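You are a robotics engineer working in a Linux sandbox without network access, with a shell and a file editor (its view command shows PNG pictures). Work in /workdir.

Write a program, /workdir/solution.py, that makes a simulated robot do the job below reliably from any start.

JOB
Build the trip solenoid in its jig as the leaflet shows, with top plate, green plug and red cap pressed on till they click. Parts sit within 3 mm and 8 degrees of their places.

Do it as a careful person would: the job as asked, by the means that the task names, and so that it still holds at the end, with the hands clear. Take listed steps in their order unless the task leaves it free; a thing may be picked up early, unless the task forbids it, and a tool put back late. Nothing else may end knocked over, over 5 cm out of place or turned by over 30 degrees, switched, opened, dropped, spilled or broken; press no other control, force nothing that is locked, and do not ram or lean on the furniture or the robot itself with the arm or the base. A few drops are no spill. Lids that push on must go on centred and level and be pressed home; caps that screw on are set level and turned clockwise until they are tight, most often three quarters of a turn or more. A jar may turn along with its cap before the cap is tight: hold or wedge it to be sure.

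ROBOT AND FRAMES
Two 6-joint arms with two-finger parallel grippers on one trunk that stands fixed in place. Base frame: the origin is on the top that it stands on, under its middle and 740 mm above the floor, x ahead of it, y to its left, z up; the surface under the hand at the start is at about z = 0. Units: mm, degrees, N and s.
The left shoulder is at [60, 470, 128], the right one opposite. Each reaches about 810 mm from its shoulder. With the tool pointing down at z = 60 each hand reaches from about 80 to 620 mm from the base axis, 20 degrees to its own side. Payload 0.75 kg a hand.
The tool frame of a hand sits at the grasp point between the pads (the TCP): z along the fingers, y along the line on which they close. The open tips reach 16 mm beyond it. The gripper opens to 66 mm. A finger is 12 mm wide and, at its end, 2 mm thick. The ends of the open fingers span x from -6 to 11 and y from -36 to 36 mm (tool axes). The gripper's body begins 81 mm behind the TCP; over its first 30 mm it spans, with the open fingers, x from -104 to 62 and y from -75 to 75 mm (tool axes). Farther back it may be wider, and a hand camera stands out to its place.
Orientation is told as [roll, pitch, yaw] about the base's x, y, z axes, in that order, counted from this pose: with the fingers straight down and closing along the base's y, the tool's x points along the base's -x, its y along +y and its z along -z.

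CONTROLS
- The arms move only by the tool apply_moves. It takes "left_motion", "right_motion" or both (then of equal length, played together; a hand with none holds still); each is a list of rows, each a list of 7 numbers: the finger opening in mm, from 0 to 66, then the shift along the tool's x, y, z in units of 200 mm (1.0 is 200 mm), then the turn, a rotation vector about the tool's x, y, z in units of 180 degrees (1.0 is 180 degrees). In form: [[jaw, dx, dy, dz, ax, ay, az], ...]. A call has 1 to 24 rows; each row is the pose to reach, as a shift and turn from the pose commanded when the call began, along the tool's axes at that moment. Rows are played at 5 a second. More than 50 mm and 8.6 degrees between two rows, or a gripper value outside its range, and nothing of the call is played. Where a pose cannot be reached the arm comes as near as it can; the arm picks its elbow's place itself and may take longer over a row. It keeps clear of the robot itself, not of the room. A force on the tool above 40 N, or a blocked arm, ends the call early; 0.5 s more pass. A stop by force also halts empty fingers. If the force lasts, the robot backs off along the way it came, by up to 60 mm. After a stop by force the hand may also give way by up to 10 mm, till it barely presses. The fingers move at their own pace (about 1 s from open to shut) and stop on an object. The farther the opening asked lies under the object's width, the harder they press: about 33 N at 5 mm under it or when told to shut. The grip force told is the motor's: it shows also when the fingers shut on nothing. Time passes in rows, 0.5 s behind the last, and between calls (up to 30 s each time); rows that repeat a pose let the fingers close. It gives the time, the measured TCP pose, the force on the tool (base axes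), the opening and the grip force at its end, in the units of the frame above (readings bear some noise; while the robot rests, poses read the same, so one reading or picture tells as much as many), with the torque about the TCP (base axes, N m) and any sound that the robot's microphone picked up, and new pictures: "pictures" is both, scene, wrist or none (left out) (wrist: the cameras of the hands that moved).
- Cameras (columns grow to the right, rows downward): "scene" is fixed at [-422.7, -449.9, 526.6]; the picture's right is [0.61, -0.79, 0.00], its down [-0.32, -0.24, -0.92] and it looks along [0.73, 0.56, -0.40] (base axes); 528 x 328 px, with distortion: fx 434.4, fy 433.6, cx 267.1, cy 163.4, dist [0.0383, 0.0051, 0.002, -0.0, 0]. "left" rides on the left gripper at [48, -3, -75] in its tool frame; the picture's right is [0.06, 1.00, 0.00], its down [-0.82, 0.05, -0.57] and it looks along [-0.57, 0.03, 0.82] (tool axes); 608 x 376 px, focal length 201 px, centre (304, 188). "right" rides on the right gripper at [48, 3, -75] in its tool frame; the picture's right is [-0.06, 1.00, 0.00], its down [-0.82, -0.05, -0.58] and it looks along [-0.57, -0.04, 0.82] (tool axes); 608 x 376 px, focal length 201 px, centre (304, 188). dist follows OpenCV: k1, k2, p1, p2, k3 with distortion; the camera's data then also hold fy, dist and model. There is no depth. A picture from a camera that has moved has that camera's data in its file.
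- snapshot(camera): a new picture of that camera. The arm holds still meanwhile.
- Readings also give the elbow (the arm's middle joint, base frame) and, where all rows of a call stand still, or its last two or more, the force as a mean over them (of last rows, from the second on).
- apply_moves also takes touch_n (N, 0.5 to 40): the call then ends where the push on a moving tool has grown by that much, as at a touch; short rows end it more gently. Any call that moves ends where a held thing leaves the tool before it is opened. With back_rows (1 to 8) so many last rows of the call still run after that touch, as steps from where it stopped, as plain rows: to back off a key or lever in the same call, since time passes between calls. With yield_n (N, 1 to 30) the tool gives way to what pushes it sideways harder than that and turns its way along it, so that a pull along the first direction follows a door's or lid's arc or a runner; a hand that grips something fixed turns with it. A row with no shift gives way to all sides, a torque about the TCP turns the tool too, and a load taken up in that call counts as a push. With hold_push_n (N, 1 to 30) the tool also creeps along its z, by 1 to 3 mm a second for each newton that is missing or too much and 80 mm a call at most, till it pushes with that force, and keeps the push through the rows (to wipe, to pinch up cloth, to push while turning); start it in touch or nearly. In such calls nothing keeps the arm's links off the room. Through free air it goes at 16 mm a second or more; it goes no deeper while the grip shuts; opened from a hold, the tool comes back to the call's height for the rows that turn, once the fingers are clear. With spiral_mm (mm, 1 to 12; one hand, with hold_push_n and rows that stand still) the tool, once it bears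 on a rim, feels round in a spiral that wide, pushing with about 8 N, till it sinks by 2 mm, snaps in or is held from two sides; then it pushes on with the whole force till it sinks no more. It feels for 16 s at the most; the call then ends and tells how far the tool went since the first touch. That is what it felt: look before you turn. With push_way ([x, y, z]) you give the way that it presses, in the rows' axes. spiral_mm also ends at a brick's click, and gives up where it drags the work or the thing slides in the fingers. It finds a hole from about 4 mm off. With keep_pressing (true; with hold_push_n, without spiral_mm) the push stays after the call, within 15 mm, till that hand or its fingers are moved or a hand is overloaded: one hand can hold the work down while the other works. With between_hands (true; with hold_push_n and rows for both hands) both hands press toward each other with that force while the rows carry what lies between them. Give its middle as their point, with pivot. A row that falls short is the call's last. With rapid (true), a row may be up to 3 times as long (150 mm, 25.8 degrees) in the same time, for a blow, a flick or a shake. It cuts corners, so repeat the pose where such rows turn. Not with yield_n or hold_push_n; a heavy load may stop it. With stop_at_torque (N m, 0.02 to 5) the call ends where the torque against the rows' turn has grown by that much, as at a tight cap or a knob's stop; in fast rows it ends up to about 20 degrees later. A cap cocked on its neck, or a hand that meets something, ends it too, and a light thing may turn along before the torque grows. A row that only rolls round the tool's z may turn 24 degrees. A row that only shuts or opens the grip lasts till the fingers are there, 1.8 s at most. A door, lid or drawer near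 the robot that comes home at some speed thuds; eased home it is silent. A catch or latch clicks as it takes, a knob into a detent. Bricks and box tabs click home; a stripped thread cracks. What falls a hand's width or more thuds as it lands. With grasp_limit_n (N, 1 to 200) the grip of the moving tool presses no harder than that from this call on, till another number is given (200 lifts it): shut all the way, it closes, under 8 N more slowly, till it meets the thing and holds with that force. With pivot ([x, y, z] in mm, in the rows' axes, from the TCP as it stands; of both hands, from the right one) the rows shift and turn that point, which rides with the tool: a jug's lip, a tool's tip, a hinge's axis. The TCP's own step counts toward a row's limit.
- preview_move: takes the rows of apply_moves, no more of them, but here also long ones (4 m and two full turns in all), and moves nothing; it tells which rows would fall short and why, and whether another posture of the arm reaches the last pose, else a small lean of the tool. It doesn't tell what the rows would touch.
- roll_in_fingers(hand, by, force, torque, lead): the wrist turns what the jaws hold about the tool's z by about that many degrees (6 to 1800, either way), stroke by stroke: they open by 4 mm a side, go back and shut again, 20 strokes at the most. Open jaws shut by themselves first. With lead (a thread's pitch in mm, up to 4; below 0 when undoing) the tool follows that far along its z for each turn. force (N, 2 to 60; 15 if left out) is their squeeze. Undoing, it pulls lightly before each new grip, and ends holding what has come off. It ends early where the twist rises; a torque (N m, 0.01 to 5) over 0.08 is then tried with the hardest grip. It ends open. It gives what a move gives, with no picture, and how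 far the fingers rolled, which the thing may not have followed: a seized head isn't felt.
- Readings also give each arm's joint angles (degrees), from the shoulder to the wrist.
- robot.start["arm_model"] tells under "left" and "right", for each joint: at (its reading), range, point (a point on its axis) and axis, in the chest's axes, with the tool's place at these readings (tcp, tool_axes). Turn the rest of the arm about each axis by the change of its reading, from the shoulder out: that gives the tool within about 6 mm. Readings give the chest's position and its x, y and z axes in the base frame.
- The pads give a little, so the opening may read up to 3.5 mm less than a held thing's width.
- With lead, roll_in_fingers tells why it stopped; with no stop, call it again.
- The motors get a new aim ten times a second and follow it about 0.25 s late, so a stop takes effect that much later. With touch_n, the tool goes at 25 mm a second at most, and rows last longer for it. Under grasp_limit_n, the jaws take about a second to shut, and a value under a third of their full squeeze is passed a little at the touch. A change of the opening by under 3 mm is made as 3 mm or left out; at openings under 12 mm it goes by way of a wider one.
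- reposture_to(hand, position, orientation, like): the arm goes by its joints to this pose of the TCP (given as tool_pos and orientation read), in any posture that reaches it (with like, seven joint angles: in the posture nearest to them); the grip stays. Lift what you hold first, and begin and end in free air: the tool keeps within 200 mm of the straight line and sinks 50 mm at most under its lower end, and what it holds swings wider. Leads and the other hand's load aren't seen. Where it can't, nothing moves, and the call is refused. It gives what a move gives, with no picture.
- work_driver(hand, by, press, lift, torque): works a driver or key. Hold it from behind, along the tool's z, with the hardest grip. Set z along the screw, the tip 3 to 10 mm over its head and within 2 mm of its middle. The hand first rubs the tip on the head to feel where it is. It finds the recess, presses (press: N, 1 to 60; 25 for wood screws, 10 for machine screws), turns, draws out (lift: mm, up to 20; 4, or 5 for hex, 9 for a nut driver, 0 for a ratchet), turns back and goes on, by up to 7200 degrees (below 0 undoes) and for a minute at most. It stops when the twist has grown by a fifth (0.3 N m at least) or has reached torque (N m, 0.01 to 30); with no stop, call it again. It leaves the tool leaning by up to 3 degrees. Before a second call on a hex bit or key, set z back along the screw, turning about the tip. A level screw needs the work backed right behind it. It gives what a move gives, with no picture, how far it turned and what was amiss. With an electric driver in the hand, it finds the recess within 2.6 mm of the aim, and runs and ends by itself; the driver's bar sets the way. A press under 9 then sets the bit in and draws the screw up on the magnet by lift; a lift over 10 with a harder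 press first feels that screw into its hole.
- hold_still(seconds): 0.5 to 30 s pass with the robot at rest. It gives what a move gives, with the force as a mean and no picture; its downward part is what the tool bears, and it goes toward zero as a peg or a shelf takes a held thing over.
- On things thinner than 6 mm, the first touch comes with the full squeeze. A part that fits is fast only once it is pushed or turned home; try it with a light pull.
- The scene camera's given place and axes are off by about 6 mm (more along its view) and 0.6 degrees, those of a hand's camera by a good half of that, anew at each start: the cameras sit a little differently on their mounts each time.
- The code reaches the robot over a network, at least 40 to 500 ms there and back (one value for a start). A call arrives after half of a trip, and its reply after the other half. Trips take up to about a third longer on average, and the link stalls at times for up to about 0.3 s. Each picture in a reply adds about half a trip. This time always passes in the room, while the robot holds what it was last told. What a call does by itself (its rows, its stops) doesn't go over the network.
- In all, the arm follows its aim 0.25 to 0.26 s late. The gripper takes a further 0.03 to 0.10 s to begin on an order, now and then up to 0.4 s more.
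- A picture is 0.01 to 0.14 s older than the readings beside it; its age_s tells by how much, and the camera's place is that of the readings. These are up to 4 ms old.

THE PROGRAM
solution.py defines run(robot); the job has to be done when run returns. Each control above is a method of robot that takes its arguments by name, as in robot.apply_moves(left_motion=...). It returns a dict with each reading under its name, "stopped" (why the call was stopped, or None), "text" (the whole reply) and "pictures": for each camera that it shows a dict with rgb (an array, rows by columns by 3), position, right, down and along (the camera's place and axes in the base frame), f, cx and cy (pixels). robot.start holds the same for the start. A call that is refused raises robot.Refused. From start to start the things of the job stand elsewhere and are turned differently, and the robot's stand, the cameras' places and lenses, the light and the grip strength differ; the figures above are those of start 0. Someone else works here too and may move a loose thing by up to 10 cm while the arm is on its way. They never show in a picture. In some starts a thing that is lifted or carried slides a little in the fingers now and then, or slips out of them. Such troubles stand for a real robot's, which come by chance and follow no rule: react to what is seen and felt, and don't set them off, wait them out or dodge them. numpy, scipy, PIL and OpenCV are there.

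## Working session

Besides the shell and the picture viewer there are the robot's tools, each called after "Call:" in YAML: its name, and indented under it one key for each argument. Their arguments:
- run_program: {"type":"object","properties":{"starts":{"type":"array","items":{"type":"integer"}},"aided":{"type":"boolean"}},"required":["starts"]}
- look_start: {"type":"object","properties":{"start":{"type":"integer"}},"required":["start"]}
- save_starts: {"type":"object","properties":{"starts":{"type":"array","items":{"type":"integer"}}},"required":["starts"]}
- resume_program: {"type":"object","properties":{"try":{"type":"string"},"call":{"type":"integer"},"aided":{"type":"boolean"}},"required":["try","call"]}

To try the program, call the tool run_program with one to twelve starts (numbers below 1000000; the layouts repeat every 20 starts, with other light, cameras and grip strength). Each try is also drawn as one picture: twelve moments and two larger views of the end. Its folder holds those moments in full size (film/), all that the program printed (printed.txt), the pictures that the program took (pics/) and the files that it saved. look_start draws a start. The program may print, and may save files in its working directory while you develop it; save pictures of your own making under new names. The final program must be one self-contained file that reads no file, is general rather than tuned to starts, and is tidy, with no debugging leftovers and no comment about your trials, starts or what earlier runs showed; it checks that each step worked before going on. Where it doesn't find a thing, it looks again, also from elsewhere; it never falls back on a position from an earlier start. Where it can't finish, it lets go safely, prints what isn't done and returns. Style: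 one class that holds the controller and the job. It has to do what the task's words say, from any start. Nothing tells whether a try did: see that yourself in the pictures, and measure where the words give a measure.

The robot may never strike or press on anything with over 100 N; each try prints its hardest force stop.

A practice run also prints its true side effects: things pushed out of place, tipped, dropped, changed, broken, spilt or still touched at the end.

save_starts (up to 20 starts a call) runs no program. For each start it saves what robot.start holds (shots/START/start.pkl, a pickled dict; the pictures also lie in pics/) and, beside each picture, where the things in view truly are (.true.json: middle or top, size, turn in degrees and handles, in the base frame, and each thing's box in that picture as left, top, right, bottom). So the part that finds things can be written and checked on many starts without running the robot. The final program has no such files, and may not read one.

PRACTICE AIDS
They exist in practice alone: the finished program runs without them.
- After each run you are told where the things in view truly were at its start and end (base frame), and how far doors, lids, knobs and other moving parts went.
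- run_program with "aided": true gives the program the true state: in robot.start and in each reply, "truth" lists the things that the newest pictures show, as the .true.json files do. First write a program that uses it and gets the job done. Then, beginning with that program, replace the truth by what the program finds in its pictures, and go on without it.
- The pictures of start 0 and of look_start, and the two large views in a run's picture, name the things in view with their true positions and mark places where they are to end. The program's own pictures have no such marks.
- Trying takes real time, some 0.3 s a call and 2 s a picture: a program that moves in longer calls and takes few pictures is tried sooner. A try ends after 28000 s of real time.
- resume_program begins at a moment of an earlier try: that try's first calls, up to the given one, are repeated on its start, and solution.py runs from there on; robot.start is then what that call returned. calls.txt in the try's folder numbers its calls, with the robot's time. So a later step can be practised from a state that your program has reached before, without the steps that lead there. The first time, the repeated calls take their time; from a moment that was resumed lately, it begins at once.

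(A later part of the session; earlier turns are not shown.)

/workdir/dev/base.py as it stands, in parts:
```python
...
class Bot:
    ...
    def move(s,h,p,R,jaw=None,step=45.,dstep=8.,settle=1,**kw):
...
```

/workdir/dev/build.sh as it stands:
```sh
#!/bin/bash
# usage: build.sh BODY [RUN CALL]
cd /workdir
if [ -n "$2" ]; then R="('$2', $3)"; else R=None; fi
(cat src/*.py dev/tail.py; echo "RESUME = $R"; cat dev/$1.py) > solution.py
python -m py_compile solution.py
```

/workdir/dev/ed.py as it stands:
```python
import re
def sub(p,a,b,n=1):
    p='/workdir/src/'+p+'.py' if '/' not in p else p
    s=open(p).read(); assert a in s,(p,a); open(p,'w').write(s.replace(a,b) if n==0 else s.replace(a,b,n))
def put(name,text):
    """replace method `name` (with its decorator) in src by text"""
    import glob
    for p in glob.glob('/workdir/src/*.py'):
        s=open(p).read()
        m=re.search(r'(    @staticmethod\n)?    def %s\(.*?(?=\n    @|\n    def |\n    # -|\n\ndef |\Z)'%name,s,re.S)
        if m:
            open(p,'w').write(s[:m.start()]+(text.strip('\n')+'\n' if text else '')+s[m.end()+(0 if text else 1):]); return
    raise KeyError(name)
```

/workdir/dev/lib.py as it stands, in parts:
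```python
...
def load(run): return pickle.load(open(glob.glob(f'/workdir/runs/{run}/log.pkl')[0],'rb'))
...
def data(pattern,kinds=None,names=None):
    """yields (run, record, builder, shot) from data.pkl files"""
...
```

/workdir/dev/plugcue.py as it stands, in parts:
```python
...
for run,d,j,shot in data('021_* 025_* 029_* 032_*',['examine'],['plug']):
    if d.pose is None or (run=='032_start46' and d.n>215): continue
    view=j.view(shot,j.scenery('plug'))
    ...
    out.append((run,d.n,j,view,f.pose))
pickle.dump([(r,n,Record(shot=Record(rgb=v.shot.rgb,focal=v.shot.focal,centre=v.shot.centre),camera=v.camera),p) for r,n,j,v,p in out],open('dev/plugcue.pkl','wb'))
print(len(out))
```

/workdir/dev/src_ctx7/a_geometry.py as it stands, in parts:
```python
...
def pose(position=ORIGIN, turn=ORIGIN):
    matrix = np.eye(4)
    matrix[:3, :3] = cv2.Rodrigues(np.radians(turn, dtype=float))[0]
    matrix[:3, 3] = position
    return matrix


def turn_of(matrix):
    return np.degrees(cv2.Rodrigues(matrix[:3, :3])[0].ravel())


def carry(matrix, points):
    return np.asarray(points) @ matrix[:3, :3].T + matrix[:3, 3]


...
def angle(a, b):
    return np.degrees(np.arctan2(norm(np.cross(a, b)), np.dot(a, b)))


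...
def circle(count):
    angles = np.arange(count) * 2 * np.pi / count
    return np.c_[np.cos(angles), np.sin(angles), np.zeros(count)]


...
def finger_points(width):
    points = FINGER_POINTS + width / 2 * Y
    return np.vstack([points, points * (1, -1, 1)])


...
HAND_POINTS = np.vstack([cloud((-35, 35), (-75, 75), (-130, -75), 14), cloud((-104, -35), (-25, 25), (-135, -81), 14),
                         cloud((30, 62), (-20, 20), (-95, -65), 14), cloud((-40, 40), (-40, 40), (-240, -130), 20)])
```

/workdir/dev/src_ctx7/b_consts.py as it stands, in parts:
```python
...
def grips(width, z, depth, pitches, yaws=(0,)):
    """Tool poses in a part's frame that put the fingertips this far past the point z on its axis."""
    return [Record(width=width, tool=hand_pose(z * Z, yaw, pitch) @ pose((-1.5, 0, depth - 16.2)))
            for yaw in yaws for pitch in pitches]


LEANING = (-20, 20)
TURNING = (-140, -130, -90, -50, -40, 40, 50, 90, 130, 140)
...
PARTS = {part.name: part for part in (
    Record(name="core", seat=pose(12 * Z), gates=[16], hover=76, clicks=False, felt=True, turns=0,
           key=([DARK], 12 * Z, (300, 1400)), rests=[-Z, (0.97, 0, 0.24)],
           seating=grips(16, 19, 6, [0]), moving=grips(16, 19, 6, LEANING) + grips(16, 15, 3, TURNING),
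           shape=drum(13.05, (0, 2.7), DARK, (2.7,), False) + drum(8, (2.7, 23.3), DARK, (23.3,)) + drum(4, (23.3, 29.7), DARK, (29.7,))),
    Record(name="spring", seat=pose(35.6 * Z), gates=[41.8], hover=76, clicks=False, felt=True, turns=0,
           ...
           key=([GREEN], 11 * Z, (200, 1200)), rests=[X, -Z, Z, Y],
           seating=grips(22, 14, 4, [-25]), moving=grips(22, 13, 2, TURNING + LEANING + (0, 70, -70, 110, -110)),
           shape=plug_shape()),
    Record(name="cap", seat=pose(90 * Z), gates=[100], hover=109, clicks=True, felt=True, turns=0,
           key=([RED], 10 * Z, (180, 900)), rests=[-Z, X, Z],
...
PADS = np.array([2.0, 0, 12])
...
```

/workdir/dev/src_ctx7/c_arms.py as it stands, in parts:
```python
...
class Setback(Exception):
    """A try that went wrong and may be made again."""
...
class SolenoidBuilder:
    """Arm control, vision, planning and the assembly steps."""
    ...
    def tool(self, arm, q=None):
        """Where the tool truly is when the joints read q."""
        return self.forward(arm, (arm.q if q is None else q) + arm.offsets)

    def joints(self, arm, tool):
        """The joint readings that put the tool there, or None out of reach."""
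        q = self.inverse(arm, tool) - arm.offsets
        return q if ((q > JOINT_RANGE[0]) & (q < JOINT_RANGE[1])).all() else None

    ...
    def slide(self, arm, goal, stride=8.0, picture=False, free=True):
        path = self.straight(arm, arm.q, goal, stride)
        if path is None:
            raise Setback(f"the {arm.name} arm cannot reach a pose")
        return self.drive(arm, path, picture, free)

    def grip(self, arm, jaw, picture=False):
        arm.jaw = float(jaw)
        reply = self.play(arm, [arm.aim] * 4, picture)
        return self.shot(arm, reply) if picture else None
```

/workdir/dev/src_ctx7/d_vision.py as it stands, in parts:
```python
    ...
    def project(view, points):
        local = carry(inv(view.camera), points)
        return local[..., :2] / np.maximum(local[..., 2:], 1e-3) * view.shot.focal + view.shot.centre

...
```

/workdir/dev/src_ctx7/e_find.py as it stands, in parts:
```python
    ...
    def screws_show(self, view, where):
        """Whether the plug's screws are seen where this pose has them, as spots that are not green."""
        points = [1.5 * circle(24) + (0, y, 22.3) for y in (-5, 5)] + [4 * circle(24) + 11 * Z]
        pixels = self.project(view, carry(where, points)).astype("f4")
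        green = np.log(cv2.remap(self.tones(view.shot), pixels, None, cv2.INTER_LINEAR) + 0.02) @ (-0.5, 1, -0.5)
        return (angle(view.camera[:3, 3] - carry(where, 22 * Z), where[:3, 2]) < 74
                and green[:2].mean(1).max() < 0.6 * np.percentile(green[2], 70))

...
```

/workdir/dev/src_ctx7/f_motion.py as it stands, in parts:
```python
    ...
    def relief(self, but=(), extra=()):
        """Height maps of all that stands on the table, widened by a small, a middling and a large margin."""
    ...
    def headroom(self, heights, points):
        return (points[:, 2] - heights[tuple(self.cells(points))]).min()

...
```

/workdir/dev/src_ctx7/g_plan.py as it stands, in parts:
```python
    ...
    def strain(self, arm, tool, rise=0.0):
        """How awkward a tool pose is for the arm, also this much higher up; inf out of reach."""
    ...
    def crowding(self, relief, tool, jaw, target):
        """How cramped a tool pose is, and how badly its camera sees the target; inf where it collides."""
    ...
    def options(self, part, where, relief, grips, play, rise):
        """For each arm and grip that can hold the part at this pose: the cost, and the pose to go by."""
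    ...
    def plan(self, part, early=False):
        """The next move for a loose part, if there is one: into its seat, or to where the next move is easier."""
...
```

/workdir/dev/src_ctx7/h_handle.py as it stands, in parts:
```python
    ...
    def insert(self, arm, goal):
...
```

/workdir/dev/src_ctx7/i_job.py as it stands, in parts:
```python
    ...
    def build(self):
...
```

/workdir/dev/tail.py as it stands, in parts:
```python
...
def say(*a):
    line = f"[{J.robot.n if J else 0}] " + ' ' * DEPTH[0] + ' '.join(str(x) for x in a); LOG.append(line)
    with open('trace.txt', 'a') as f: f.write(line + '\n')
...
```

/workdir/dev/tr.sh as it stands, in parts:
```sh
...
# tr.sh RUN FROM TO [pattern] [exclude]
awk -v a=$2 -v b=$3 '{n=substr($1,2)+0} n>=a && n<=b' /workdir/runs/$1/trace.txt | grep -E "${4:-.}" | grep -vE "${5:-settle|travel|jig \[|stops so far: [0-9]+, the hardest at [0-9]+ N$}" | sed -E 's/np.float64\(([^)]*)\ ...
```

```bash
cd /workdir && cat > dev/plugcue2.py <<'E'
from lib import *
B=SolenoidBuilder; rows=[]; ims=[]
for run,n,view,P in pickle.load(open('dev/plugcue.pkl','rb')):
    tones=B.tones(view.shot); line=[]
    for deg in (0,90,180,270):
        w=P@pose(11*Z,deg*X)@pose(-11*Z); eye=view.camera[:3,3]
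        at=angle(eye-carry(w,22*Z),w[:3,2]); af=angle(eye-w[:3,3],-w[:3,2])
        def samp(pts): return cv2.remap(tones,B.project(view,carry(w,np.array(pts))).astype('f4'),None,cv2.INTER_LINEAR)+0.02
        g=np.log(samp([1.5*circle(24)+(0,y,22.3) for y in (-5,5)]+[4*circle(24)+11*Z]))@(-.5,1,-.5)
        ratio=g[:2].mean(1).max()/np.percentile(g[2],70)
        s=samp([circle(24)*(1.5,5,0), np.c_[np.repeat([-5.3,5.3],12),np.tile(np.linspace(-9,9,12),2),np.zeros(24)]])[...,1]
        hollow=np.median(s[0])/np.median(s[1])
        rows.append((deg,at,ratio,af,hollow,run,n))
for name,i,k in (('screw',1,2),('hollow',3,4)):
    for good in (1,0):
        r=sorted((round(x[i]),round(float(x[k]),2)) for x in rows if (x[0]==0)==good and x[i]<86 and not (x[5]=='032_start46' and x[6]==189))
        print(name,'true' if good else 'false',r)
print([(x[0],round(x[1]),round(float(x[2]),2),round(x[3]),round(float(x[4]),2)) for x in rows if x[5]=='032_start46' and x[6]==189])
E
cd dev && python plugcue2.py
```

```text
screw true [(53, 0.05), (53, 0.06), (53, 0.06), (53, 0.07), (53, 0.07), (53, 0.07), (53, 0.08), (53, 0.09), (53, 0.22), (54, 0.07), (54, 0.07), (54, 0.1), (54, 0.11), (56, 0.19), (56, 0.4), (57, 0.19), (57, 0.21), (58, 0.13), (58, 0.15), (58, 0.19), (58, 0.31), (58, 0.37), (58, 0.47), (59, 0.21), (59, 0.27), (59, 0.39), (59, 1.27), (60, 0.36), (62, 0.19), (64, 0.2), (64, 0.27), (64, 0.29), (65, 0.27), (65, 0.33), (67, 0.25), (73, 0.2), (74, 0.36)]
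screw false [(50, 0.97), (53, 1.26), (54, 2.86), (56, 0.78), (56, 1.11), (56, 1.21), (56, 1.25), (56, 1.49), (56, 2.4), (57, 0.76), (57, 0.87), (57, 2.8), (58, 0.81), (58, 0.82), (58, 0.85), (58, 1.04), (58, 1.24), (58, 1.64), (58, 2.65), (58, 2.72), (58, 5.54), (59, 0.77), (59, 0.78), (59, 0.8), (59, 1.08), (59, 1.36), (59, 2.06), (59, 2.06), (59, 2.16), (59, 2.57), (60, 0.78), (60, 0.79), (60, 0.82), (60, 0.89), (60, 1.02), (60, 1.1), (60, 1.23), (60, 1.34), (60, 1.62), (60, 2.48), (60, 2.73), (61, 0.92), (61, 0.94), (61, 1.04), (61, 1.11), (61, 1.16), (62, 0.95), (62, 1.05), (62, 1.17), (62, 1.51), (62, 1.87), (62, 1.96), (62, 2.04), (62, 2.21), (62, 2.41), (62, 2.42), (63, 1.04), (63, 1.07), (63, 1.08), (63, 1.11), (63, 1.14), (63, 1.14), (63, 1.23), (63, 1.32), (63, 2.39), (63, 2.69), (64, 0.86), (64, 1.05), (64, 1.06), (64, 1.14), (64, 2.27), (64, 2.49), (65, 1.03), (65, 1.13), (66, 0.96), (66, 2.41), (67, 1.12), (68, 1.03), (68, 1.37), (69, 1.17), (78, 0.59)]
hollow true [(54, 0.78), (56, 0.75), (57, 0.77), (58, 0.62), (58, 0.74), (58, 0.75), (58, 0.76), (59, 0.77), (59, 0.78), (59, 0.8), (59, 0.81), (60, 0.74), (60, 0.77), (62, 0.76), (62, 0.79), (62, 0.8), (62, 0.8), (62, 0.8), (63, 0.73), (64, 0.71), (64, 0.75), (66, 0.76)]
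hollow false [(50, 1.01), (53, 0.91), (53, 0.98), (53, 1.07), (53, 1.09), (53, 1.12), (53, 1.13), (53, 1.13), (53, 1.14), (53, 1.14), (53, 1.15), (54, 1.04), (54, 1.06), (54, 1.11), (54, 1.13), (56, 0.87), (56, 0.95), (56, 0.97), (56, 0.97), (56, 0.97), (56, 0.99), (56, 1.01), (57, 0.94), (57, 0.94), (57, 0.98), (57, 0.99), (58, 0.87), (58, 0.91), (58, 0.91), (58, 0.92), (58, 0.92), (58, 0.97), (58, 0.98), (58, 0.98), (58, 0.98), (58, 0.99), (58, 1.02), (59, 0.92), (59, 0.92), (59, 0.93), (59, 0.95), (59, 0.97), (59, 0.98), (59, 0.99), (59, 1.0), (59, 1.02), (60, 0.83), (60, 0.85), (60, 0.94), (60, 0.94), (60, 0.95), (60, 0.96), (60, 0.96), (60, 0.96), (60, 0.99), (60, 1.02), (61, 0.93), (61, 0.94), (61, 0.94), (61, 0.99), (61, 1.01), (62, 0.84), (62, 0.93), (62, 0.94), (62, 0.95), (62, 0.98), (62, 0.99), (63, 0.77), (63, 0.93), (63, 0.95), (63, 0.98), (63, 0.99), (63, 0.99), (63, 0.99), (63, 1.0), (63, 1.0), (64, 0.91), (64, 0.94), (64, 0.95), (64, 0.96), (64, 0.98), (64, 1.0), (64, 1.0), (65, 0.94), (65, 0.95), (65, 0.96), (65, 0.98), (66, 0.99), (67, 0.94), (67, 0.96), (68, 0.85), (68, 0.99), (69, 0.92), (73, 0.99), (74, 0.93), (78, 0.96)]
[(0, 114, 0.92, 74, 0.86), (90, 74, 0.26, 114, 1.02), (180, 74, 0.93, 114, 1.01), (270, 114, 0.92, 74, 0.93)]
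```

```bash
cd /workdir && for f in $(grep -l "held thing left" runs/0{2,3}*/trace.txt); do r=$(basename $(dirname $f)); echo "== $r"; grep -vE "settle|jig \[" $f | grep -m1 -B3 -A9 "TEXT.*held thing left" | grep -E "hold |EXAMINE|SETBACK|cand|INJIG|travel" | sed -E 's/np.float64\(([^)]*)\)/\1/g; s/ +/ /g' | cut -c1-200 | head -8; done
```

```text
== 021_start7
[109] hold w8.7 [ 1.35 -0.02 48.83] axis [-0.17 0.06] d [ 0.1 0.01 -0.01 0.01 -0. ] sup 0.68/98 slid 0.68 [ 0.06 0.15 0.08 -0.01] truth@109 [420.0, 51.0, 24.0] z[0.0, 48.0] tilt0 yaw151.0
[110] hold w8.7 [ 1.25 0.04 48.85] axis [-0.16 0.04] d [-0.1 0.06 0.01 -0.01 -0. ] sup 0.59/98 slid 0.59 [ 0.02 -0.35 -0.08 -0. ] truth@110 [421.0, 50.0, 58.0] z[34.0, 82.0] tilt0 yaw151.0
[111] play SETBACK the left arm was stopped: stopped in row 4 (left hand): the held thing left the tool; the commanded pose is now the measured one
[111] travel SETBACK the left arm was stopped: stopped in row 4 (left hand): the held thing left the tool; the commanded pose is now the measured one
[111] attempt SETBACK the left arm was stopped: stopped in row 4 (left hand): the held thing left the tool; the commanded pose is now the measured one
[115] travel left [331.75 117. 190. ] err [0.5 0.16 1.65]
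[116] travel left [313.61 85.57 190. ] err [ 0.06 -0.45 3.38]
[116] cand plunger [(0.73, 424, 48), (0.72, 424, 47)]
== 025_start14
[32] hold w14.6 [ 0.71 -0.08 28.54] axis [ 0.12 -0.08] d [-0.23 -0.09 -0.01 0.01 0.02] sup 0.81/100 slid 0.81 [-0. -0.36 0.07 0.01] truth@32 [422.0, -40.0, 16.0] z[0.0, 31.0] tilt0 yaw72.0
[33] hold w14.6 [ 0.72 -0.09 28.54] axis [ 0.11 -0.09] d [ 0.01 -0.01 -0. 0.01 0. ] sup 0.81/100 slid 0.82 [0.04 0. 0.07 0. ] truth@33 [422.0, -41.0, 42.0] z[26.0, 57.0] tilt1 yaw72.0
[34] play SETBACK the right arm was stopped (stopped in row 5 (right hand): the held thing left the tool; the commanded pose is now the measured one)
[34] travel SETBACK the right arm was stopped (stopped in row 5 (right hand): the held thing left the tool; the commanded pose is now the measured one)
[34] advance SETBACK the right arm was stopped (stopped in row 5 (right hand): the held thing left the tool; the commanded pose is now the measured one)
[38] travel right [313.75 -84.55 190. ] err [-0.86 -0.79 7.72]
[39] travel right [ 331.89 -115.98 190. ] err [-0.1 0.57 -1.56]
[39] cand core [(0.85, 412, -46), (0.85, 412, -47), (0.66, 182, 315), (0.64, 314, 363)]
== 029_start11
[129] hold w25.5 [ 1.58 0.14 25.7 ] axis [ 0.44 -0.57] d [ 0.84 0.09 0.1 -0.32 0.56 -0.04] sup 0.96/273 truth@129 [402.0, -42.0, 8.0] z[0.0, 16.0] tilt0 yaw-159.0
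[130] hold w25.5 [ 1.63 0.16 25.74] axis [ 0.51 -0.45] d [ 0.05 0.02 0.04 0.11 -0.08 0.06] sup 0.95/272 truth@130 [401.0, -44.0, 27.0] z[18.0, 36.0] tilt2 yaw-159.0
[131] play SETBACK the right arm was stopped (stopped in row 4 (right hand): the held thing left the tool; the commanded pose is now the measured one)
[131] travel SETBACK the right arm was stopped (stopped in row 4 (right hand): the held thing left the tool; the commanded pose is now the measured one)
[131] advance SETBACK the right arm was stopped (stopped in row 4 (right hand): the held thing left the tool; the commanded pose is now the measured one)
[136] travel left [366.43 49.64 190. ] err [-1.67 2.71 -0.61]
[138] travel right [ 322.11 -115.73 190. ] err [ 4.3 -3.89 6.25]
[138] cand plate [(0.83, 401, -49), (0.82, 400, -51)]
== 032_start52
[182] hold w25.5 [ 1.92 0.15 25.02] axis [-0.22 -0.47] d [ 0.52 0.12 0.13 -0.33 0.22 -0.09] sup 0.94/250 truth@182 [128.0, -261.0, 8.0] z[0.0, 16.0] tilt0 yaw-29.0
[183] hold w25.5 [ 1.94 0.09 25.13] axis [-0.07 -0.79] d [ 0.02 -0.06 0.11 -0.32 -0.15 -0.11] sup 0.82/252 truth@183 [128.0, -262.0, 45.0] z[37.0, 53.0] tilt1 yaw-29.0
[184] play SETBACK the right arm was stopped (stopped in row 4 (right hand): the held thing left the tool; the commanded pose is now the measured one)
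[184] travel SETBACK the right arm was stopped (stopped in row 4 (right hand): the held thing left the tool; the commanded pose is now the measured one)
[184] advance SETBACK the right arm was stopped (stopped in row 4 (right hand): the held thing left the tool; the commanded pose is now the measured one)
[189] travel right [ 40.75 -192.76 190. ] err [-0.93 -0.43 2.95]
[190] travel right [ 85.06 -358.13 190. ] err [-0.17 0.11 -1.42]
[190] cand plate [(0.82, 120, -262), (0.8, 121, -260)]
== 032_start55
[125] hold w8.8 [ 1.94 -0.16 47.22] axis [-0.5 0.13] d [ 0.73 0. -0. -0.13 0.26 0.02] sup 0.86/120 truth@125 [385.0, -168.0, 24.0] z[0.0, 48.0] tilt0 yaw13.0
[126] hold w8.8 [ 1.87 0.19 47.21] axis [-0.34 -0.32] d [-0.07 0.35 -0. -0.44 -0.16 0. ] sup 0.94/122 truth@126 [385.0, -168.0, 58.0] z[34.0, 82.0] tilt0 yaw13.0
[127] play SETBACK the right arm was stopped (stopped in row 5 (right hand): the held thing left the tool; the commanded pose is now the measured one)
[127] travel SETBACK the right arm was stopped (stopped in row 5 (right hand): the held thing left the tool; the commanded pose is now the measured one)
[127] advance SETBACK the right arm was stopped (stopped in row 5 (right hand): the held thing left the tool; the commanded pose is now the measured one)
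[131] travel right [298.03 -76.21 190. ] err [-1. 2.63 -5.95]
[132] travel right [ 298.03 -210.55 190. ] err [ 0.7 0.54 -2.29]
[132] cand plunger [(0.74, 389, -164), (0.73, 387, -165)]
```

```bash
cd /workdir && python - <<'E'
import sys; sys.path.insert(0,'dev')
from ed import *
sub('e_find','where[:3, 2]) < 74','where[:3, 2]) < 77')
sub('b_consts','''seating=grips(22, 14, 4, [-25]), moving=grips(22, 13, 2, TURNING + LEANING + (0, 70, -70, 110, -110)),
''','''seating=grips(22, 14, 4, [-25]),
           moving=grips(22, 13, 2, TURNING + LEANING + (0, 70, -70, 110, -110)) + grips(12.5, 12, 1, TURNING, [90]),
''')
E
cat > dev/body_drop.py <<'E'
_pick = SolenoidBuilder.pick
DROP = set()
def pick(self, move):
    _pick(self, move)
    if move.part.name in DROP:
        DROP.discard(move.part.name); arm = move.arm; tool = self.tool(arm)
        turns = [RNG.choice([-1, 1]) * 55 * Y, 55 * Y, -55 * Y, 45 * X, -45 * X]
        if RNG.random() < .4: turns.insert(0, RNG.choice([-1, 1]) * 45 * X)
        for turn in turns:
            goal = pose(25 * Z) @ tool @ pose(PADS, turn) @ pose(-PADS)
            if self.joints(arm, goal) is not None and self.crowding(self.relief(), goal, 66, goal[:3, 3]) < np.inf:
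                self.slide(arm, pose(25 * Z) @ tool); self.slide(arm, goal); break
        self.grip(arm, min(66, arm.held.width + 14)); say('DROPPED', move.part.name, turn)
        raise Setback('injected drop')
SolenoidBuilder.pick = pick
def body(j):
    global RNG
    RNG = np.random.default_rng(int(abs(j.robot.start['left_tool_pos'][0] * 1000 + j.robot.start['right_tool_pos'][1] * 10)))
    names = list(PARTS); k = RNG.integers(7); DROP.update(names[(k + i) % 7] for i in (0, 2, 4)); print('drop', DROP)
    j.build()
E
dev/build.sh body_drop
```

```text
(no output)
```

Call:
run_program:
  starts: [60,61,62,63,64,65,66,67]
  aided: true

```text
start 60: the program ran to its end; ended at 979 s after 414 calls; force stops 0; side effects: none; picture: runs/033_start60/film.png
truly, at the start (base frame, mm): iron core middle [272.0, 44.0, 16.0], turned -66.0 degrees; return spring middle [360.0, -120.0, 8.0], turned -20.0 degrees; solenoid coil middle [215.0, 229.0, 24.0], turned 73.0 degrees; solenoid plunger middle [143.0, -105.0, 24.0], turned 98.0 degrees; top plate middle [342.0, -270.0, 8.0], turned 27.0 degrees; terminal plug middle [338.0, -73.0, 7.0], turned -34.0 degrees; striker cap middle [209.0, -145.0, 9.0], turned 147.0 degrees; solenoid yoke middle [342.0, 50.0, 41.0], turned -90.0 degrees; leaflet middle [604.0, 113.0, 133.0], turned -105.0 degrees
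truly, at the end (base frame, mm): solenoid coil middle [341.0, 50.0, 40.0], turned -90.0 degrees; top plate middle [350.0, 50.0, 73.0], turned 90.0 degrees; terminal plug middle [320.0, 50.0, 43.0], turned 90.0 degrees; striker cap middle [350.0, 51.0, 99.0], turned 32.0 degrees; solenoid yoke middle [342.0, 50.0, 41.0], turned -90.0 degrees
drop {'spring', 'plate', 'cap'}
Trying again: injected drop
Trying again: injected drop
Trying again: injected drop
The solenoid is built.
calls 414 t 979.3 cpu 50 seated ['core', 'spring', 'coil', 'plunger', 'plate', 'plug', 'cap']

start 61: the program ran to its end; ended at 766 s after 289 calls; force stops 0; side effects: none; picture: runs/033_start61/film.png
truly, at the start (base frame, mm): iron core middle [322.0, -225.0, 16.0], turned 76.0 degrees; return spring middle [451.0, -54.0, 8.0], turned 118.0 degrees; solenoid coil middle [393.0, -152.0, 24.0], turned -98.0 degrees; solenoid plunger middle [454.0, 47.0, 24.0], turned -45.0 degrees; top plate middle [282.0, 68.0, 8.0], turned 133.0 degrees; terminal plug middle [300.0, -323.0, 7.0], turned 109.0 degrees; striker cap middle [203.0, -162.0, 9.0], turned 32.0 degrees; solenoid yoke middle [342.0, -50.0, 41.0], turned -90.0 degrees; leaflet middle [580.0, -152.0, 133.0], turned -90.0 degrees
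truly, at the end (base frame, mm): solenoid coil middle [342.0, -50.0, 40.0], turned -90.0 degrees; solenoid plunger middle [464.0, 25.0, 8.0], turned 1.0 degrees; top plate middle [282.0, 68.0, 8.0], turned 133.0 degrees; terminal plug middle [300.0, -323.0, 7.0], turned 109.0 degrees; striker cap middle [203.0, -162.0, 9.0], turned 32.0 degrees; solenoid yoke middle [342.0, -50.0, 41.0], turned -90.0 degrees; leaflet middle [580.0, -152.0, 133.0], turned -90.0 degrees
drop {'core', 'plug', 'plunger'}
Trying again: injected drop
Trying again: the spring is not where it was
Trying again: injected drop
Trying again: no way is found to take the plunger where it lies
Trying again: no way is found to take the plunger where it lies
Trying again: no way is found to take the plunger where it lies
Trying again: no way is found to take the plunger where it lies
Trying again: no way is found to take the plunger where it lies
Trying again: no way is found to take the plunger where it lies
Trying again: no way is found to take the plunger where it lies
Trying again: no way is found to take the plunger where it lies
Trying again: no way is found to take the plunger where it lies
Trying again: no way is found to take the plunger where it lies
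Trying again: no way is found to take the plunger where it lies
Trying again: no way is found to take the plunger where it lies
Trying again: no way is found to take the plunger where it lies
Trying again: no way is found to take the plunger where it lies
Trying again: no way is found to take the plunger where it lies
Not done, as too many tries have failed. Still to be put in: plunger, plate, plug, cap.
calls 289 t 766.2 cpu 56 seated ['core', 'spring', 'coil']

start 62: the program ran to its end; ended at 854 s after 339 calls; force stops 0; side effects: none; picture: runs/033_start62/film.png
truly, at the start (base frame, mm): iron core middle [110.0, 66.0, 16.0], turned -39.0 degrees; return spring middle [201.0, -65.0, 8.0], turned 69.0 degrees; solenoid coil middle [150.0, 153.0, 24.0], turned -83.0 degrees; solenoid plunger middle [130.0, -40.0, 24.0], turned 27.0 degrees; top plate middle [174.0, -142.0, 8.0], turned -160.0 degrees; terminal plug middle [69.0, -135.0, 7.0], turned 129.0 degrees; striker cap middle [279.0, -60.0, 9.0], turned -19.0 degrees; leaflet middle [443.0, 58.0, 133.0], turned -85.0 degrees; solenoid yoke middle [192.0, 50.0, 41.0], turned -90.0 degrees
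truly, at the end (base frame, mm): solenoid coil middle [192.0, 50.0, 40.0], turned -90.0 degrees; solenoid plunger middle [201.0, 50.0, 76.0], turned 27.0 degrees; top plate middle [200.0, 50.0, 73.0], turned -90.0 degrees; terminal plug middle [170.0, 50.0, 43.0], turned 90.0 degrees; striker cap middle [201.0, 50.0, 99.0], turned -2.0 degrees; solenoid yoke middle [192.0, 50.0, 41.0], turned -90.0 degrees; leaflet middle [443.0, 58.0, 133.0], turned -85.0 degrees
drop {'plug', 'coil', 'core'}
Trying again: injected drop
Trying again: injected drop
Trying again: injected drop
The solenoid is built.
calls 339 t 854.0 cpu 48 seated ['core', 'spring', 'coil', 'plunger', 'plate', 'plug', 'cap']

start 63: the program ran to its end; ended at 587 s after 180 calls; force stops 0; side effects: none; picture: runs/033_start63/film.png
truly, at the start (base frame, mm): iron core middle [149.0, 104.0, 16.0], turned 14.0 degrees; return spring middle [337.0, 121.0, 8.0], turned -165.0 degrees; solenoid coil middle [312.0, 199.0, 24.0], turned 176.0 degrees; solenoid plunger middle [293.0, 130.0, 24.0], turned 119.0 degrees; top plate middle [105.0, -124.0, 8.0], turned -163.0 degrees; terminal plug middle [274.0, -36.0, 7.0], turned 30.0 degrees; striker cap middle [417.0, 191.0, 9.0], turned -47.0 degrees; solenoid yoke middle [342.0, 50.0, 41.0], turned -90.0 degrees; leaflet middle [572.0, 102.0, 133.0], turned -88.0 degrees
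truly, at the end (base frame, mm): iron core middle [351.0, 49.0, 27.0], turned -1.0 degrees; return spring middle [351.0, 48.0, 44.0], turned -159.0 degrees; solenoid coil middle [369.0, 196.0, 21.0], turned 130.0 degrees; solenoid plunger middle [192.0, -2.0, 24.0], turned 104.0 degrees; top plate middle [105.0, -124.0, 8.0], turned -163.0 degrees; terminal plug middle [274.0, -36.0, 7.0], turned 30.0 degrees; striker cap middle [391.0, 245.0, 10.0], turned 28.0 degrees; solenoid yoke middle [342.0, 50.0, 41.0], turned -90.0 degrees
drop {'cap', 'plate', 'coil'}
Trying again: injected drop
Trying again: injected drop
Trying again: no way is found to take the coil where it lies
Trying again: no way is found to take the coil where it lies
Trying again: no way is found to take the coil where it lies
Trying again: no way is found to take the coil where it lies
Trying again: no way is found to take the coil where it lies
Trying again: no way is found to take the coil where it lies
Trying again: no way is found to take the coil where it lies
Trying again: no way is found to take the coil where it lies
Trying again: no way is found to take the coil where it lies
Trying again: no way is found to take the coil where it lies
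Trying again: no way is found to take the coil where it lies
Trying again: no way is found to take the coil where it lies
Trying again: no way is found to take the coil where it lies
Not done, as too many tries have failed. Still to be put in: coil, plunger, plate, plug, cap.
calls 180 t 586.6 cpu 94 seated ['core', 'spring']

start 64: the program ran to its end; ended at 658 s after 194 calls; force stops 0; side effects: none; picture: runs/033_start64/film.png
truly, at the start (base frame, mm): iron core middle [179.0, 149.0, 16.0], turned 39.0 degrees; return spring middle [130.0, -70.0, 8.0], turned -1.0 degrees; solenoid coil middle [194.0, 274.0, 24.0], turned -114.0 degrees; solenoid plunger middle [287.0, -105.0, 24.0], turned -133.0 degrees; top plate middle [196.0, -123.0, 8.0], turned -7.0 degrees; terminal plug middle [249.0, 146.0, 7.0], turned -174.0 degrees; striker cap middle [315.0, 45.0, 9.0], turned -74.0 degrees; solenoid yoke middle [242.0, 50.0, 41.0], turned -90.0 degrees; leaflet middle [470.0, 108.0, 133.0], turned -86.0 degrees
truly, at the end (base frame, mm): iron core middle [251.0, 49.0, 27.0], turned 25.0 degrees; solenoid coil middle [249.0, 242.0, 30.0], turned 167.0 degrees; solenoid plunger middle [287.0, -105.0, 24.0], turned -133.0 degrees; top plate middle [196.0, -123.0, 8.0], turned -7.0 degrees; terminal plug middle [249.0, 146.0, 7.0], turned -174.0 degrees; striker cap middle [286.0, 237.0, 10.0], turned 180.0 degrees; leaflet middle [470.0, 108.0, 133.0], turned -86.0 degrees; solenoid yoke middle [242.0, 50.0, 41.0], turned -90.0 degrees
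drop {'plate', 'cap', 'coil'}
Trying again: injected drop
Trying again: injected drop
Trying again: no way is found to take the coil where it lies
Trying again: no way is found to take the coil where it lies
Trying again: no way is found to take the coil where it lies
Trying again: no way is found to take the coil where it lies
Trying again: no way is found to take the coil where it lies
Trying again: no way is found to take the coil where it lies
Trying again: no way is found to take the coil where it lies
Trying again: no way is found to take the coil where it lies
Trying again: no way is found to take the coil where it lies
Trying again: no way is found to take the coil where it lies
Trying again: no way is found to take the coil where it lies
Trying again: no way is found to take the coil where it lies
Trying again: no way is found to take the coil where it lies
Trying again: no way is found to take the coil where it lies
Trying again: no way is found to take the coil where it lies
Not done, as too many tries have failed. Still to be put in: coil, plunger, plate, plug, cap.
calls 194 t 657.4 cpu 116 seated ['core', 'spring']

start 65: the program ran to its end; ended at 954 s after 357 calls; force stops 0; side effects: none; picture: runs/033_start65/film.png
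truly, at the start (base frame, mm): iron core middle [373.0, 36.0, 16.0], turned -145.0 degrees; return spring middle [189.0, 315.0, 8.0], turned 73.0 degrees; solenoid coil middle [249.0, -24.0, 24.0], turned -160.0 degrees; solenoid plunger middle [356.0, -138.0, 24.0], turned 170.0 degrees; top plate middle [355.0, -65.0, 8.0], turned 74.0 degrees; terminal plug middle [301.0, -156.0, 7.0], turned 43.0 degrees; striker cap middle [144.0, -157.0, 9.0], turned 36.0 degrees; solenoid yoke middle [292.0, 100.0, 41.0], turned -90.0 degrees; leaflet middle [567.0, 101.0, 133.0], turned -101.0 degrees
truly, at the end (base frame, mm): solenoid coil middle [291.0, 101.0, 40.0], turned -90.0 degrees; top plate middle [300.0, 100.0, 73.0], turned 90.0 degrees; terminal plug middle [269.0, 101.0, 43.0], turned 91.0 degrees; striker cap middle [300.0, 101.0, 99.0], turned 23.0 degrees; solenoid yoke middle [291.0, 100.0, 41.0], turned -90.0 degrees
drop {'spring', 'plate', 'cap'}
Trying again: injected drop
Trying again: injected drop
Trying again: injected drop
The solenoid is built.
calls 357 t 953.5 cpu 47 seated ['core', 'spring', 'coil', 'plunger', 'plate', 'plug', 'cap']

start 66: the program ran to its end; ended at 909 s after 394 calls; force stops 0; side effects: none; picture: runs/033_start66/film.png
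truly, at the start (base frame, mm): iron core middle [348.0, -21.0, 16.0], turned 105.0 degrees; return spring middle [146.0, 73.0, 8.0], turned -129.0 degrees; solenoid coil middle [201.0, 176.0, 24.0], turned 112.0 degrees; solenoid plunger middle [313.0, 231.0, 24.0], turned -156.0 degrees; top plate middle [216.0, -147.0, 8.0], turned 154.0 degrees; terminal plug middle [253.0, -62.0, 7.0], turned 168.0 degrees; striker cap middle [200.0, -10.0, 9.0], turned -29.0 degrees; solenoid yoke middle [292.0, 50.0, 41.0], turned -90.0 degrees; leaflet middle [550.0, -17.0, 133.0], turned -90.0 degrees
truly, at the end (base frame, mm): solenoid coil middle [291.0, 50.0, 40.0], turned -91.0 degrees; top plate middle [300.0, 50.0, 73.0], turned -91.0 degrees; terminal plug middle [270.0, 51.0, 43.0], turned 90.0 degrees; striker cap middle [300.0, 50.0, 99.0], turned -29.0 degrees; solenoid yoke middle [291.0, 50.0, 41.0], turned -90.0 degrees
drop {'core', 'plate', 'coil'}
Trying again: injected drop
Trying again: injected drop
Trying again: injected drop
The solenoid is built.
calls 394 t 909.1 cpu 54 seated ['core', 'spring', 'coil', 'plunger', 'plate', 'plug', 'cap']

start 67: the program ran to its end; ended at 936 s after 360 calls; force stops 0; side effects: none; picture: runs/033_start67/film.png
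truly, at the start (base frame, mm): iron core middle [152.0, -17.0, 16.0], turned 154.0 degrees; return spring middle [414.0, 336.0, 8.0], turned -41.0 degrees; solenoid coil middle [155.0, 91.0, 24.0], turned 127.0 degrees; solenoid plunger middle [420.0, 50.0, 24.0], turned 151.0 degrees; top plate middle [375.0, -103.0, 8.0], turned 34.0 degrees; terminal plug middle [313.0, 147.0, 7.0], turned -69.0 degrees; striker cap middle [234.0, -74.0, 9.0], turned -47.0 degrees; solenoid yoke middle [342.0, 50.0, 41.0], turned -90.0 degrees; leaflet middle [587.0, -4.0, 133.0], turned -85.0 degrees
truly, at the end (base frame, mm): solenoid coil middle [341.0, 49.0, 40.0], turned -91.0 degrees; top plate middle [350.0, 50.0, 73.0], turned 90.0 degrees; terminal plug middle [319.0, 50.0, 43.0], turned 90.0 degrees; striker cap middle [350.0, 49.0, 99.0], turned 32.0 degrees; solenoid yoke middle [342.0, 50.0, 41.0], turned -90.0 degrees
drop {'coil', 'plate', 'cap'}
Trying again: the coil has been moved
Trying again: injected drop
Trying again: the plunger is not held as it seems
Trying again: injected drop
Trying again: injected drop
The solenoid is built.
calls 360 t 935.6 cpu 57 seated ['core', 'spring', 'coil', 'plunger', 'plate', 'plug', 'cap']
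```

```bash
cd /workdir && for s in 60 61 62 63 64 65 66 67; do echo "== $s"; grep -E "DROPPED|EXAMINE|PLAN|advance SETBACK" runs/033_start$s/trace.txt | awk '/DROPPED/{n=5} n>0{print; n--}' | sed -E 's/np.float64\(([^)]*)\)/\1/g; s/ +/ /g; s/\.0([],])/\1/g; s/\[ /[/g; s/EXAMINE ([a-z]+) \[[^]]*\]/EX \1/' | grep -v "injected" | cut -c1-190; done
```

```text
== 60
[75] DROPPED spring [45. 0. 0.]
[83] EX spring -> [361.03 -132.86 6.8 ] up [0.65 -0.76 0. ] [{0: 0.32, 1: 0.61}, {1: 0.53, 0: 0.4}] truth@83 [367, -136, 7] z[-3, 16] tilt90 yaw42.0
[83] PLAN spring right [230. -30. 0.] cost 9.5 tilt 50
[98] PLAN spring left seats cost 3.2 tilt 0
[216] DROPPED plate [0. 55. 0.]
[223] EX plate -> [303.53 -289.03 0.06] up [-0. 0. 1.] [{2: 0.47, 0: 0.86}, {2: 0.65, 0: 0.88}] truth@223 [307, -287, 8] z[0, 16] tilt0 yaw27.0
[223] PLAN plate right [190. 0. 0.05] cost 7.0 tilt 0
[236] PLAN plate left seats cost 2.0 tilt 0
[342] DROPPED cap [-45. -0. -0.]
[350] EX cap -> [175.32 -121.5 18.3 ] up [0. 0. -1.] [{1: 0.57, 2: 0.66, 0: 0.66}, {1: 0.26, 0: 0.44, 2: 0.68}] truth@350 [176, -123, 9] z[0, 18] tilt180 yaw-33.0
[350] PLAN cap left [290. 240. 9.9] cost 14.5 tilt 50
[372] PLAN cap left [290. 240. 0.05] cost 8.3 tilt 50
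== 61
[33] DROPPED core [-45. -0. -0.]
[41] EX core -> [323.3 -231.46 13.36] up [0.82 -0.53 -0.24] [{0: 0.2, 1: 0.65}, {1: 0.56}] truth@41 [342, -239, 10] z[-11, 31] tilt105 yaw50.0
[41] PLAN core right [290. -240. 13.05] cost 15.7 tilt 14
[58] PLAN core right [210. -80. 0.] cost 10.4 tilt 40
[178] DROPPED plunger [-45. -0. -0.]
[186] EX plunger -> [455.1 46.66 7.75] up [0.05 -1. -0. ] [{0: 0.05, 1: 0.51}, {1: 0.44}] truth@186 [464, 25, 8] z[-5, 20] tilt96 yaw1.0
[186] PLAN plunger None
[186] advance SETBACK no way is found to take the plunger where it lies
== 62
[30] DROPPED core [-45. -0. -0.]
[35] EX core -> [105.53 65.16 0.01] up [-0. -0. 1.] [{1: 0.42, 0: 0.74}, {1: 0.31, 0: 0.75}] truth@35 [111, 66, 16] z[0, 31] tilt0 yaw-42.0
[35] PLAN core right seats cost 4.1 tilt 0
[56] PLAN spring right seats cost 3.1 tilt 0
[90] DROPPED coil [-0. -55. -0.]
[97] EX coil -> [156.15 132.93 21.11] up [-0.04 1. -0. ] [{0: 0.16, 2: 0.15, 1: 0.78}, {1: 0.61}] truth@97 [152, 154, 21] z[0, 42] tilt90 yaw-153.0
[97] PLAN coil left [280. -150. 0.05] cost 11.0 tilt 40
[115] PLAN coil right seats cost 2.2 tilt 0
[255] DROPPED plug [-0. -55. -0.]
[264] EX plug -> [66.99 -134.23 6.5 ] up [0.79 0.61 -0. ] [{0: 0.25, 2: 0.34, 1: 0.85}, {0: 0.27, 2: 0.36, 1: 0.81}] truth@264 [81, -125, 7] z[0, 13] tilt90 yaw128.0
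[264] PLAN plug left [240. 240. 0.05] cost 12.9 tilt 50
[280] PLAN plug left seats cost 6.6 tilt 25
== 63
[84] DROPPED coil [-45. -0. -0.]
[92] EX coil -> [347.66 179.13 21.04] up [0.95 0.31 -0. ] [{0: 0.15, 1: 0.82, 2: 0.21}, {1: 0.81}] truth@92 [369, 196, 21] z[0, 42] tilt90 yaw130.0
[92] PLAN coil None
[92] PLAN cap left [190. 0. 0.05] cost 9.8 tilt 0
[101] DROPPED cap [45. 0. 0.]
[104] PLAN coil None
[104] PLAN plunger left [190. 0. 0.] cost 6.5 tilt 0
[116] PLAN coil None
== 64
[34] DROPPED cap [0. 55. 0.]
[43] EX cap -> [312.65 48.03 9.9 ] up [-1. 0. -0.] [{2: 0.15, 0: 0.31, 1: 0.71}, {0: 0.23, 1: 0.4}] truth@43 [308, 48, 10] z[-1, 21] tilt90 yaw-86.0
[43] PLAN cap left [280. 230. 9.9] cost 16.9 tilt 0
[62] PLAN core left seats cost 4.1 tilt 0
[112] DROPPED coil [0. 55. 0.]
[120] EX coil -> [250.36 264.63 21.01] up [-0.23 -0.97 -0. ] [{1: 0.8, 0: 0.16, 2: 0.17}, {1: 0.77}] truth@120 [249, 242, 30] z[0, 60] tilt90 yaw167.0
[120] PLAN coil None
[120] PLAN cap None
== 65
[55] DROPPED spring [0. 55. 0.]
[65] EX spring -> [212.52 288.73 6.8 ] up [0.99 -0.13 0. ] [{0: 0.32, 1: 0.43}, {0: 0.35, 1: 0.48}] truth@65 [224, 288, 7] z[-3, 16] tilt90 yaw-100.0
[65] PLAN spring left [290. 240. 0.] cost 9.4 tilt 40
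[81] PLAN spring left seats cost 3.1 tilt 0
[185] DROPPED plate [-0. -55. -0.]
[195] EX plate -> [388.5 -32.82 0.07] up [0. -0. 1.] [{2: 0.39, 0: 0.81}, {2: 0.56, 0: 0.89}] truth@195 [394, -34, 8] z[0, 16] tilt0 yaw66.0
[195] PLAN plate right [170. 100. 0.05] cost 7.1 tilt 20
[213] PLAN plate left seats cost 2.0 tilt 0
[306] DROPPED cap [45. 0. 0.]
[314] EX cap -> [197.84 -198.44 0.05] up [-0. -0. 1.] [{1: 0.54, 2: 0.51, 0: 0.71}, {1: 0.2, 2: 0.36, 0: 0.56}] truth@314 [201, -198, 9] z[0, 18] tilt0 yaw7.0
[314] PLAN cap right [180. 0. 0.05] cost 7.0 tilt 0
[329] PLAN cap left seats cost 2.0 tilt 0
== 66
[35] DROPPED core [0. 55. 0.]
[44] EX core -> [359.08 -31.11 0.01] up [0. -0. 1.] [{1: 0.43, 0: 0.7}, {1: 0.34, 0: 0.76}] truth@44 [367, -32, 16] z[0, 31] tilt0 yaw104.0
[44] PLAN core right seats cost 9.0 tilt 0
[85] PLAN spring left seats cost 3.1 tilt 0
[118] DROPPED coil [0. 55. 0.]
[126] EX coil -> [141.62 179.95 21.06] up [0. -1. 0.] [{0: 0.15, 1: 0.83, 2: 0.17}, {1: 0.74}] truth@126 [145, 158, 30] z[0, 60] tilt90 yaw180.0
[126] PLAN coil left [180. 130. 0.05] cost 8.4 tilt 40
[142] PLAN coil left seats cost 2.0 tilt 0
[213] DROPPED plate [0. 55. 0.]
[221] EX plate -> [232.39 -192.14 0.09] up [0. -0. 1.] [{2: 0.5, 0: 0.81}, {2: 0.7, 0: 0.88}] truth@221 [233, -189, 8] z[0, 16] tilt0 yaw160.0
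[221] PLAN plate right [160. 60. 0.05] cost 7.0 tilt 0
[238] PLAN plate left seats cost 2.0 tilt 0
== 67
[83] DROPPED coil [45. 0. 0.]
[93] EX coil -> [89.94 99.87 0.18] up [-0. 0.01 1. ] [{1: 0.22, 2: 0.64, 0: 0.81}, {2: 0.58, 0: 0.76}] truth@93 [104, 109, 24] z[0, 48] tilt0 yaw123.0
[93] PLAN coil left seats cost 2.6 tilt 0
[131] PLAN plunger left seats cost 1.6 tilt 0
[198] DROPPED plate [-0. -55. -0.]
[206] EX plate -> [383.09 -56.44 0.08] up [0. -0. 1.] [{2: 0.45, 0: 0.81}, {2: 0.63, 0: 0.84}] truth@206 [389, -60, 8] z[0, 16] tilt0 yaw40.0
[206] PLAN plate right [190. 0. 0.05] cost 7.0 tilt 0
[219] PLAN plate left seats cost 2.0 tilt 0
[304] DROPPED cap [-45. -0. -0.]
[313] EX cap -> [244.1 -134.97 9.9 ] up [-0.37 0.93 0. ] [{2: 0.2, 0: 0.33, 1: 0.83}, {0: 0.3, 1: 0.71}] truth@313 [242, -127, 10] z[-3, 23] tilt90 yaw22.0
[313] PLAN cap right [230. -40. 0.05] cost 8.3 tilt 40
[327] PLAN cap left seats cost 2.0 tilt 0
```

```bash
cd /workdir && cat > dev/noplan.py <<'E'
from lib import *
def state(run,n):
    ds=[d for d in pickle.load(open(f'runs/{run}/data.pkl','rb'))[0] if d['kind']=='examine' and d['n']<=n]; d=ds[-1]
    st=sorted((int(f.split('_')[-1][:-4]),f) for f in glob.glob(f'runs/{run}/state_*.pkl')); f=[f for k,f in st if k<=n][-1]
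    j=SolenoidBuilder.__new__(SolenoidBuilder); j.__dict__.update(pickle.load(open(f,'rb')))
    j.loose=dict(d['loose']); j.loose[d['name']]=d['pose']; j.seated={k:PARTS[k].seat for k in d['seated']}
    return j,PARTS[d['name']]
CASES=(('033_start61',186),('033_start63',170),('033_start64',120),('032_start46',213))
if __name__=='__main__':
  for run,n in CASES:
    j,part=state(run,n); print(run,part.name,j.loose[part.name][:3].round(2).tolist(),'leaflet',j.leaflet[:2,3],turn_of(j.leaflet)); print({k:v[:2,3].round().tolist() for k,v in j.loose.items()})
    relief=j.relief([part.name]); grips=part.seating+part.moving; where=j.loose[part.name]
    tk=j.options(part,where,relief,grips,14,40); print(' taking',{k:round(float(v[0]),1) for k,v in tk.items()})
    seen=set()
    for turn in np.arange(0,360,360/(part.turns or 24)):
        twin=where@pose(turn=turn*Z)
        for i,g in enumerate(grips):
            tool=twin@g.tool
            if tool[2,2]<-.58 and abs(tool[2,1])<.12:
                tips,hand=carry(tool,finger_points(g.width+14)),carry(tool,HAND_POINTS)
                print('  ',i,turn,f'tilt {angle(tool[:3,2],-Z):.0f} tips {j.headroom(relief.tight,tips):.1f} hand {j.headroom(relief.fair,hand):.1f}',[round(float(j.strain(a,tool,40)),1) for a in j.arms],[round(float(j.strain(a,tool,0)),1) for a in j.arms])
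    m=j.plan(part); print(' plan',m and (m.arm.name,m.cost,m.goal[:3,3]))
E
cd dev && python noplan.py
```

```text
033_start61 plunger [[-0.0, 1.0, 0.05, 455.1], [0.0, 0.05, -1.0, 46.66], [-1.0, 0.0, -0.0, 7.75]] leaflet [ 476. -152.] [0. 0. 0.]
{'plate': [274.0, 68.0], 'plug': [288.0, -315.0], 'cap': [196.0, -163.0], 'plunger': [455.0, 47.0]}
 taking {}
   3 0.0 tilt 50 tips -20.9 hand 11.7 [0.6, inf] [0.6, inf]
   4 0.0 tilt 40 tips -16.5 hand -34.2 [0.4, inf] [0.4, inf]
   5 0.0 tilt 0 tips -9.4 hand -45.0 [inf, inf] [inf, inf]
   6 0.0 tilt 40 tips -50.0 hand -93.1 [inf, 0.4] [inf, 0.4]
   7 0.0 tilt 50 tips -64.3 hand -108.5 [inf, 0.5] [inf, 0.5]
   8 180.0 tilt 50 tips -55.5 hand -106.2 [inf, 0.5] [inf, 0.5]
   9 180.0 tilt 40 tips -40.7 hand -91.2 [inf, 0.3] [inf, 0.3]
   10 180.0 tilt 0 tips -9.4 hand -43.0 [inf, inf] [inf, inf]
   11 180.0 tilt 40 tips -18.2 hand 12.1 [0.4, inf] [0.4, inf]
   12 180.0 tilt 50 tips -20.5 hand -12.5 [0.5, inf] [0.5, inf]
 plan None
033_start63 coil [[0.31, 0.0, 0.95, 347.59], [-0.95, -0.0, 0.31, 179.28], [0.0, -1.0, -0.0, 21.07]] leaflet [476. 100.] [0. 0. 2.]
{'plate': [105.0, -123.0], 'plug': [264.0, -42.0], 'plunger': [191.0, -3.0], 'coil': [348.0, 179.0]}
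 taking {(0, 24): 2.1, (0, 25): 0.8, (0, 26): 0.1, (0, 51): 0.3, (0, 52): 0.5}
   24 0.0 tilt 50 tips 13.9 hand 24.3 [0.7, inf] [0.7, inf]
   25 0.0 tilt 40 tips 14.1 hand 41.3 [0.5, inf] [0.5, inf]
   26 0.0 tilt 0 tips 16.8 hand 63.3 [0.1, inf] [0.1, inf]
   27 0.0 tilt 40 tips 15.1 hand -119.4 [0.1, inf] [0.1, inf]
   28 0.0 tilt 50 tips 15.2 hand -158.6 [0.4, inf] [0.2, inf]
   49 0.0 tilt 50 tips 13.9 hand -114.4 [0.9, inf] [0.6, inf]
   50 0.0 tilt 40 tips 14.1 hand -35.0 [0.5, inf] [0.5, inf]
   51 0.0 tilt 0 tips 16.8 hand 95.4 [0.3, inf] [0.3, inf]
   52 0.0 tilt 40 tips 15.1 hand 24.7 [0.3, inf] [0.3, inf]
   53 0.0 tilt 50 tips 15.2 hand 0.2 [0.4, inf] [0.4, inf]
 plan None
033_start64 coil [[0.0, 0.97, -0.23, 250.36], [0.0, -0.23, -0.97, 264.63], [-1.0, 0.0, -0.0, 21.01]] leaflet [372. 100.] [0. 0. 4.]
{'plate': [192.0, -123.0], 'plug': [235.0, 146.0], 'plunger': [285.0, -103.0], 'cap': [280.0, 230.0], 'coil': [250.0, 265.0]}
 taking {}
   14 0.0 tilt 50 tips -4.3 hand 24.3 [0.9, inf] [0.9, inf]
   15 0.0 tilt 40 tips -4.7 hand 41.3 [0.7, inf] [0.7, inf]
   16 0.0 tilt 0 tips -2.5 hand 88.4 [0.1, inf] [0.1, inf]
   17 0.0 tilt 40 tips -2.0 hand -18.1 [0.1, inf] [0.1, inf]
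   18 0.0 tilt 50 tips -3.1 hand -45.9 [0.1, inf] [0.1, inf]
   39 0.0 tilt 50 tips -3.0 hand 11.3 [1.2, 1.2] [1.2, 1.2]
   40 0.0 tilt 40 tips -2.6 hand 28.3 [0.9, inf] [0.9, inf]
   41 0.0 tilt 0 tips -2.0 hand 88.4 [0.4, inf] [0.4, inf]
   42 0.0 tilt 40 tips -3.1 hand 24.6 [0.3, inf] [0.3, inf]
   43 0.0 tilt 50 tips -2.8 hand 0.1 [0.4, inf] [0.4, inf]
 plan None
032_start46 plug [[0.86, 0.0, 0.51, 235.97], [-0.51, -0.0, 0.86, -108.84], [0.0, -1.0, -0.0, 11.0]] leaflet [448. -24.] [0. 0. 0.]
{'cap': [193.0, -15.0], 'plug': [236.0, -109.0]}
 taking {(1, 20): 0.0}
   18 0.0 tilt 50 tips 5.9 hand 16.2 [inf, inf] [inf, inf]
   19 0.0 tilt 40 tips 6.4 hand 33.6 [inf, inf] [inf, inf]
   20 0.0 tilt 0 tips 9.8 hand 34.2 [inf, 0.0] [inf, 0.0]
   21 0.0 tilt 40 tips 7.4 hand -83.3 [0.4, 2.5] [0.4, 1.4]
   22 0.0 tilt 50 tips 7.1 hand -108.2 [0.4, inf] [0.4, inf]
   23 180.0 tilt 50 tips 5.9 hand -50.4 [0.5, inf] [0.5, inf]
   24 180.0 tilt 40 tips 6.4 hand -24.1 [0.3, inf] [0.3, inf]
   25 180.0 tilt 0 tips 9.8 hand 91.2 [inf, inf] [inf, inf]
   26 180.0 tilt 40 tips 7.4 hand 16.9 [inf, inf] [inf, inf]
   27 180.0 tilt 50 tips 7.1 hand -8.0 [inf, inf] [inf, inf]
 plan None
```

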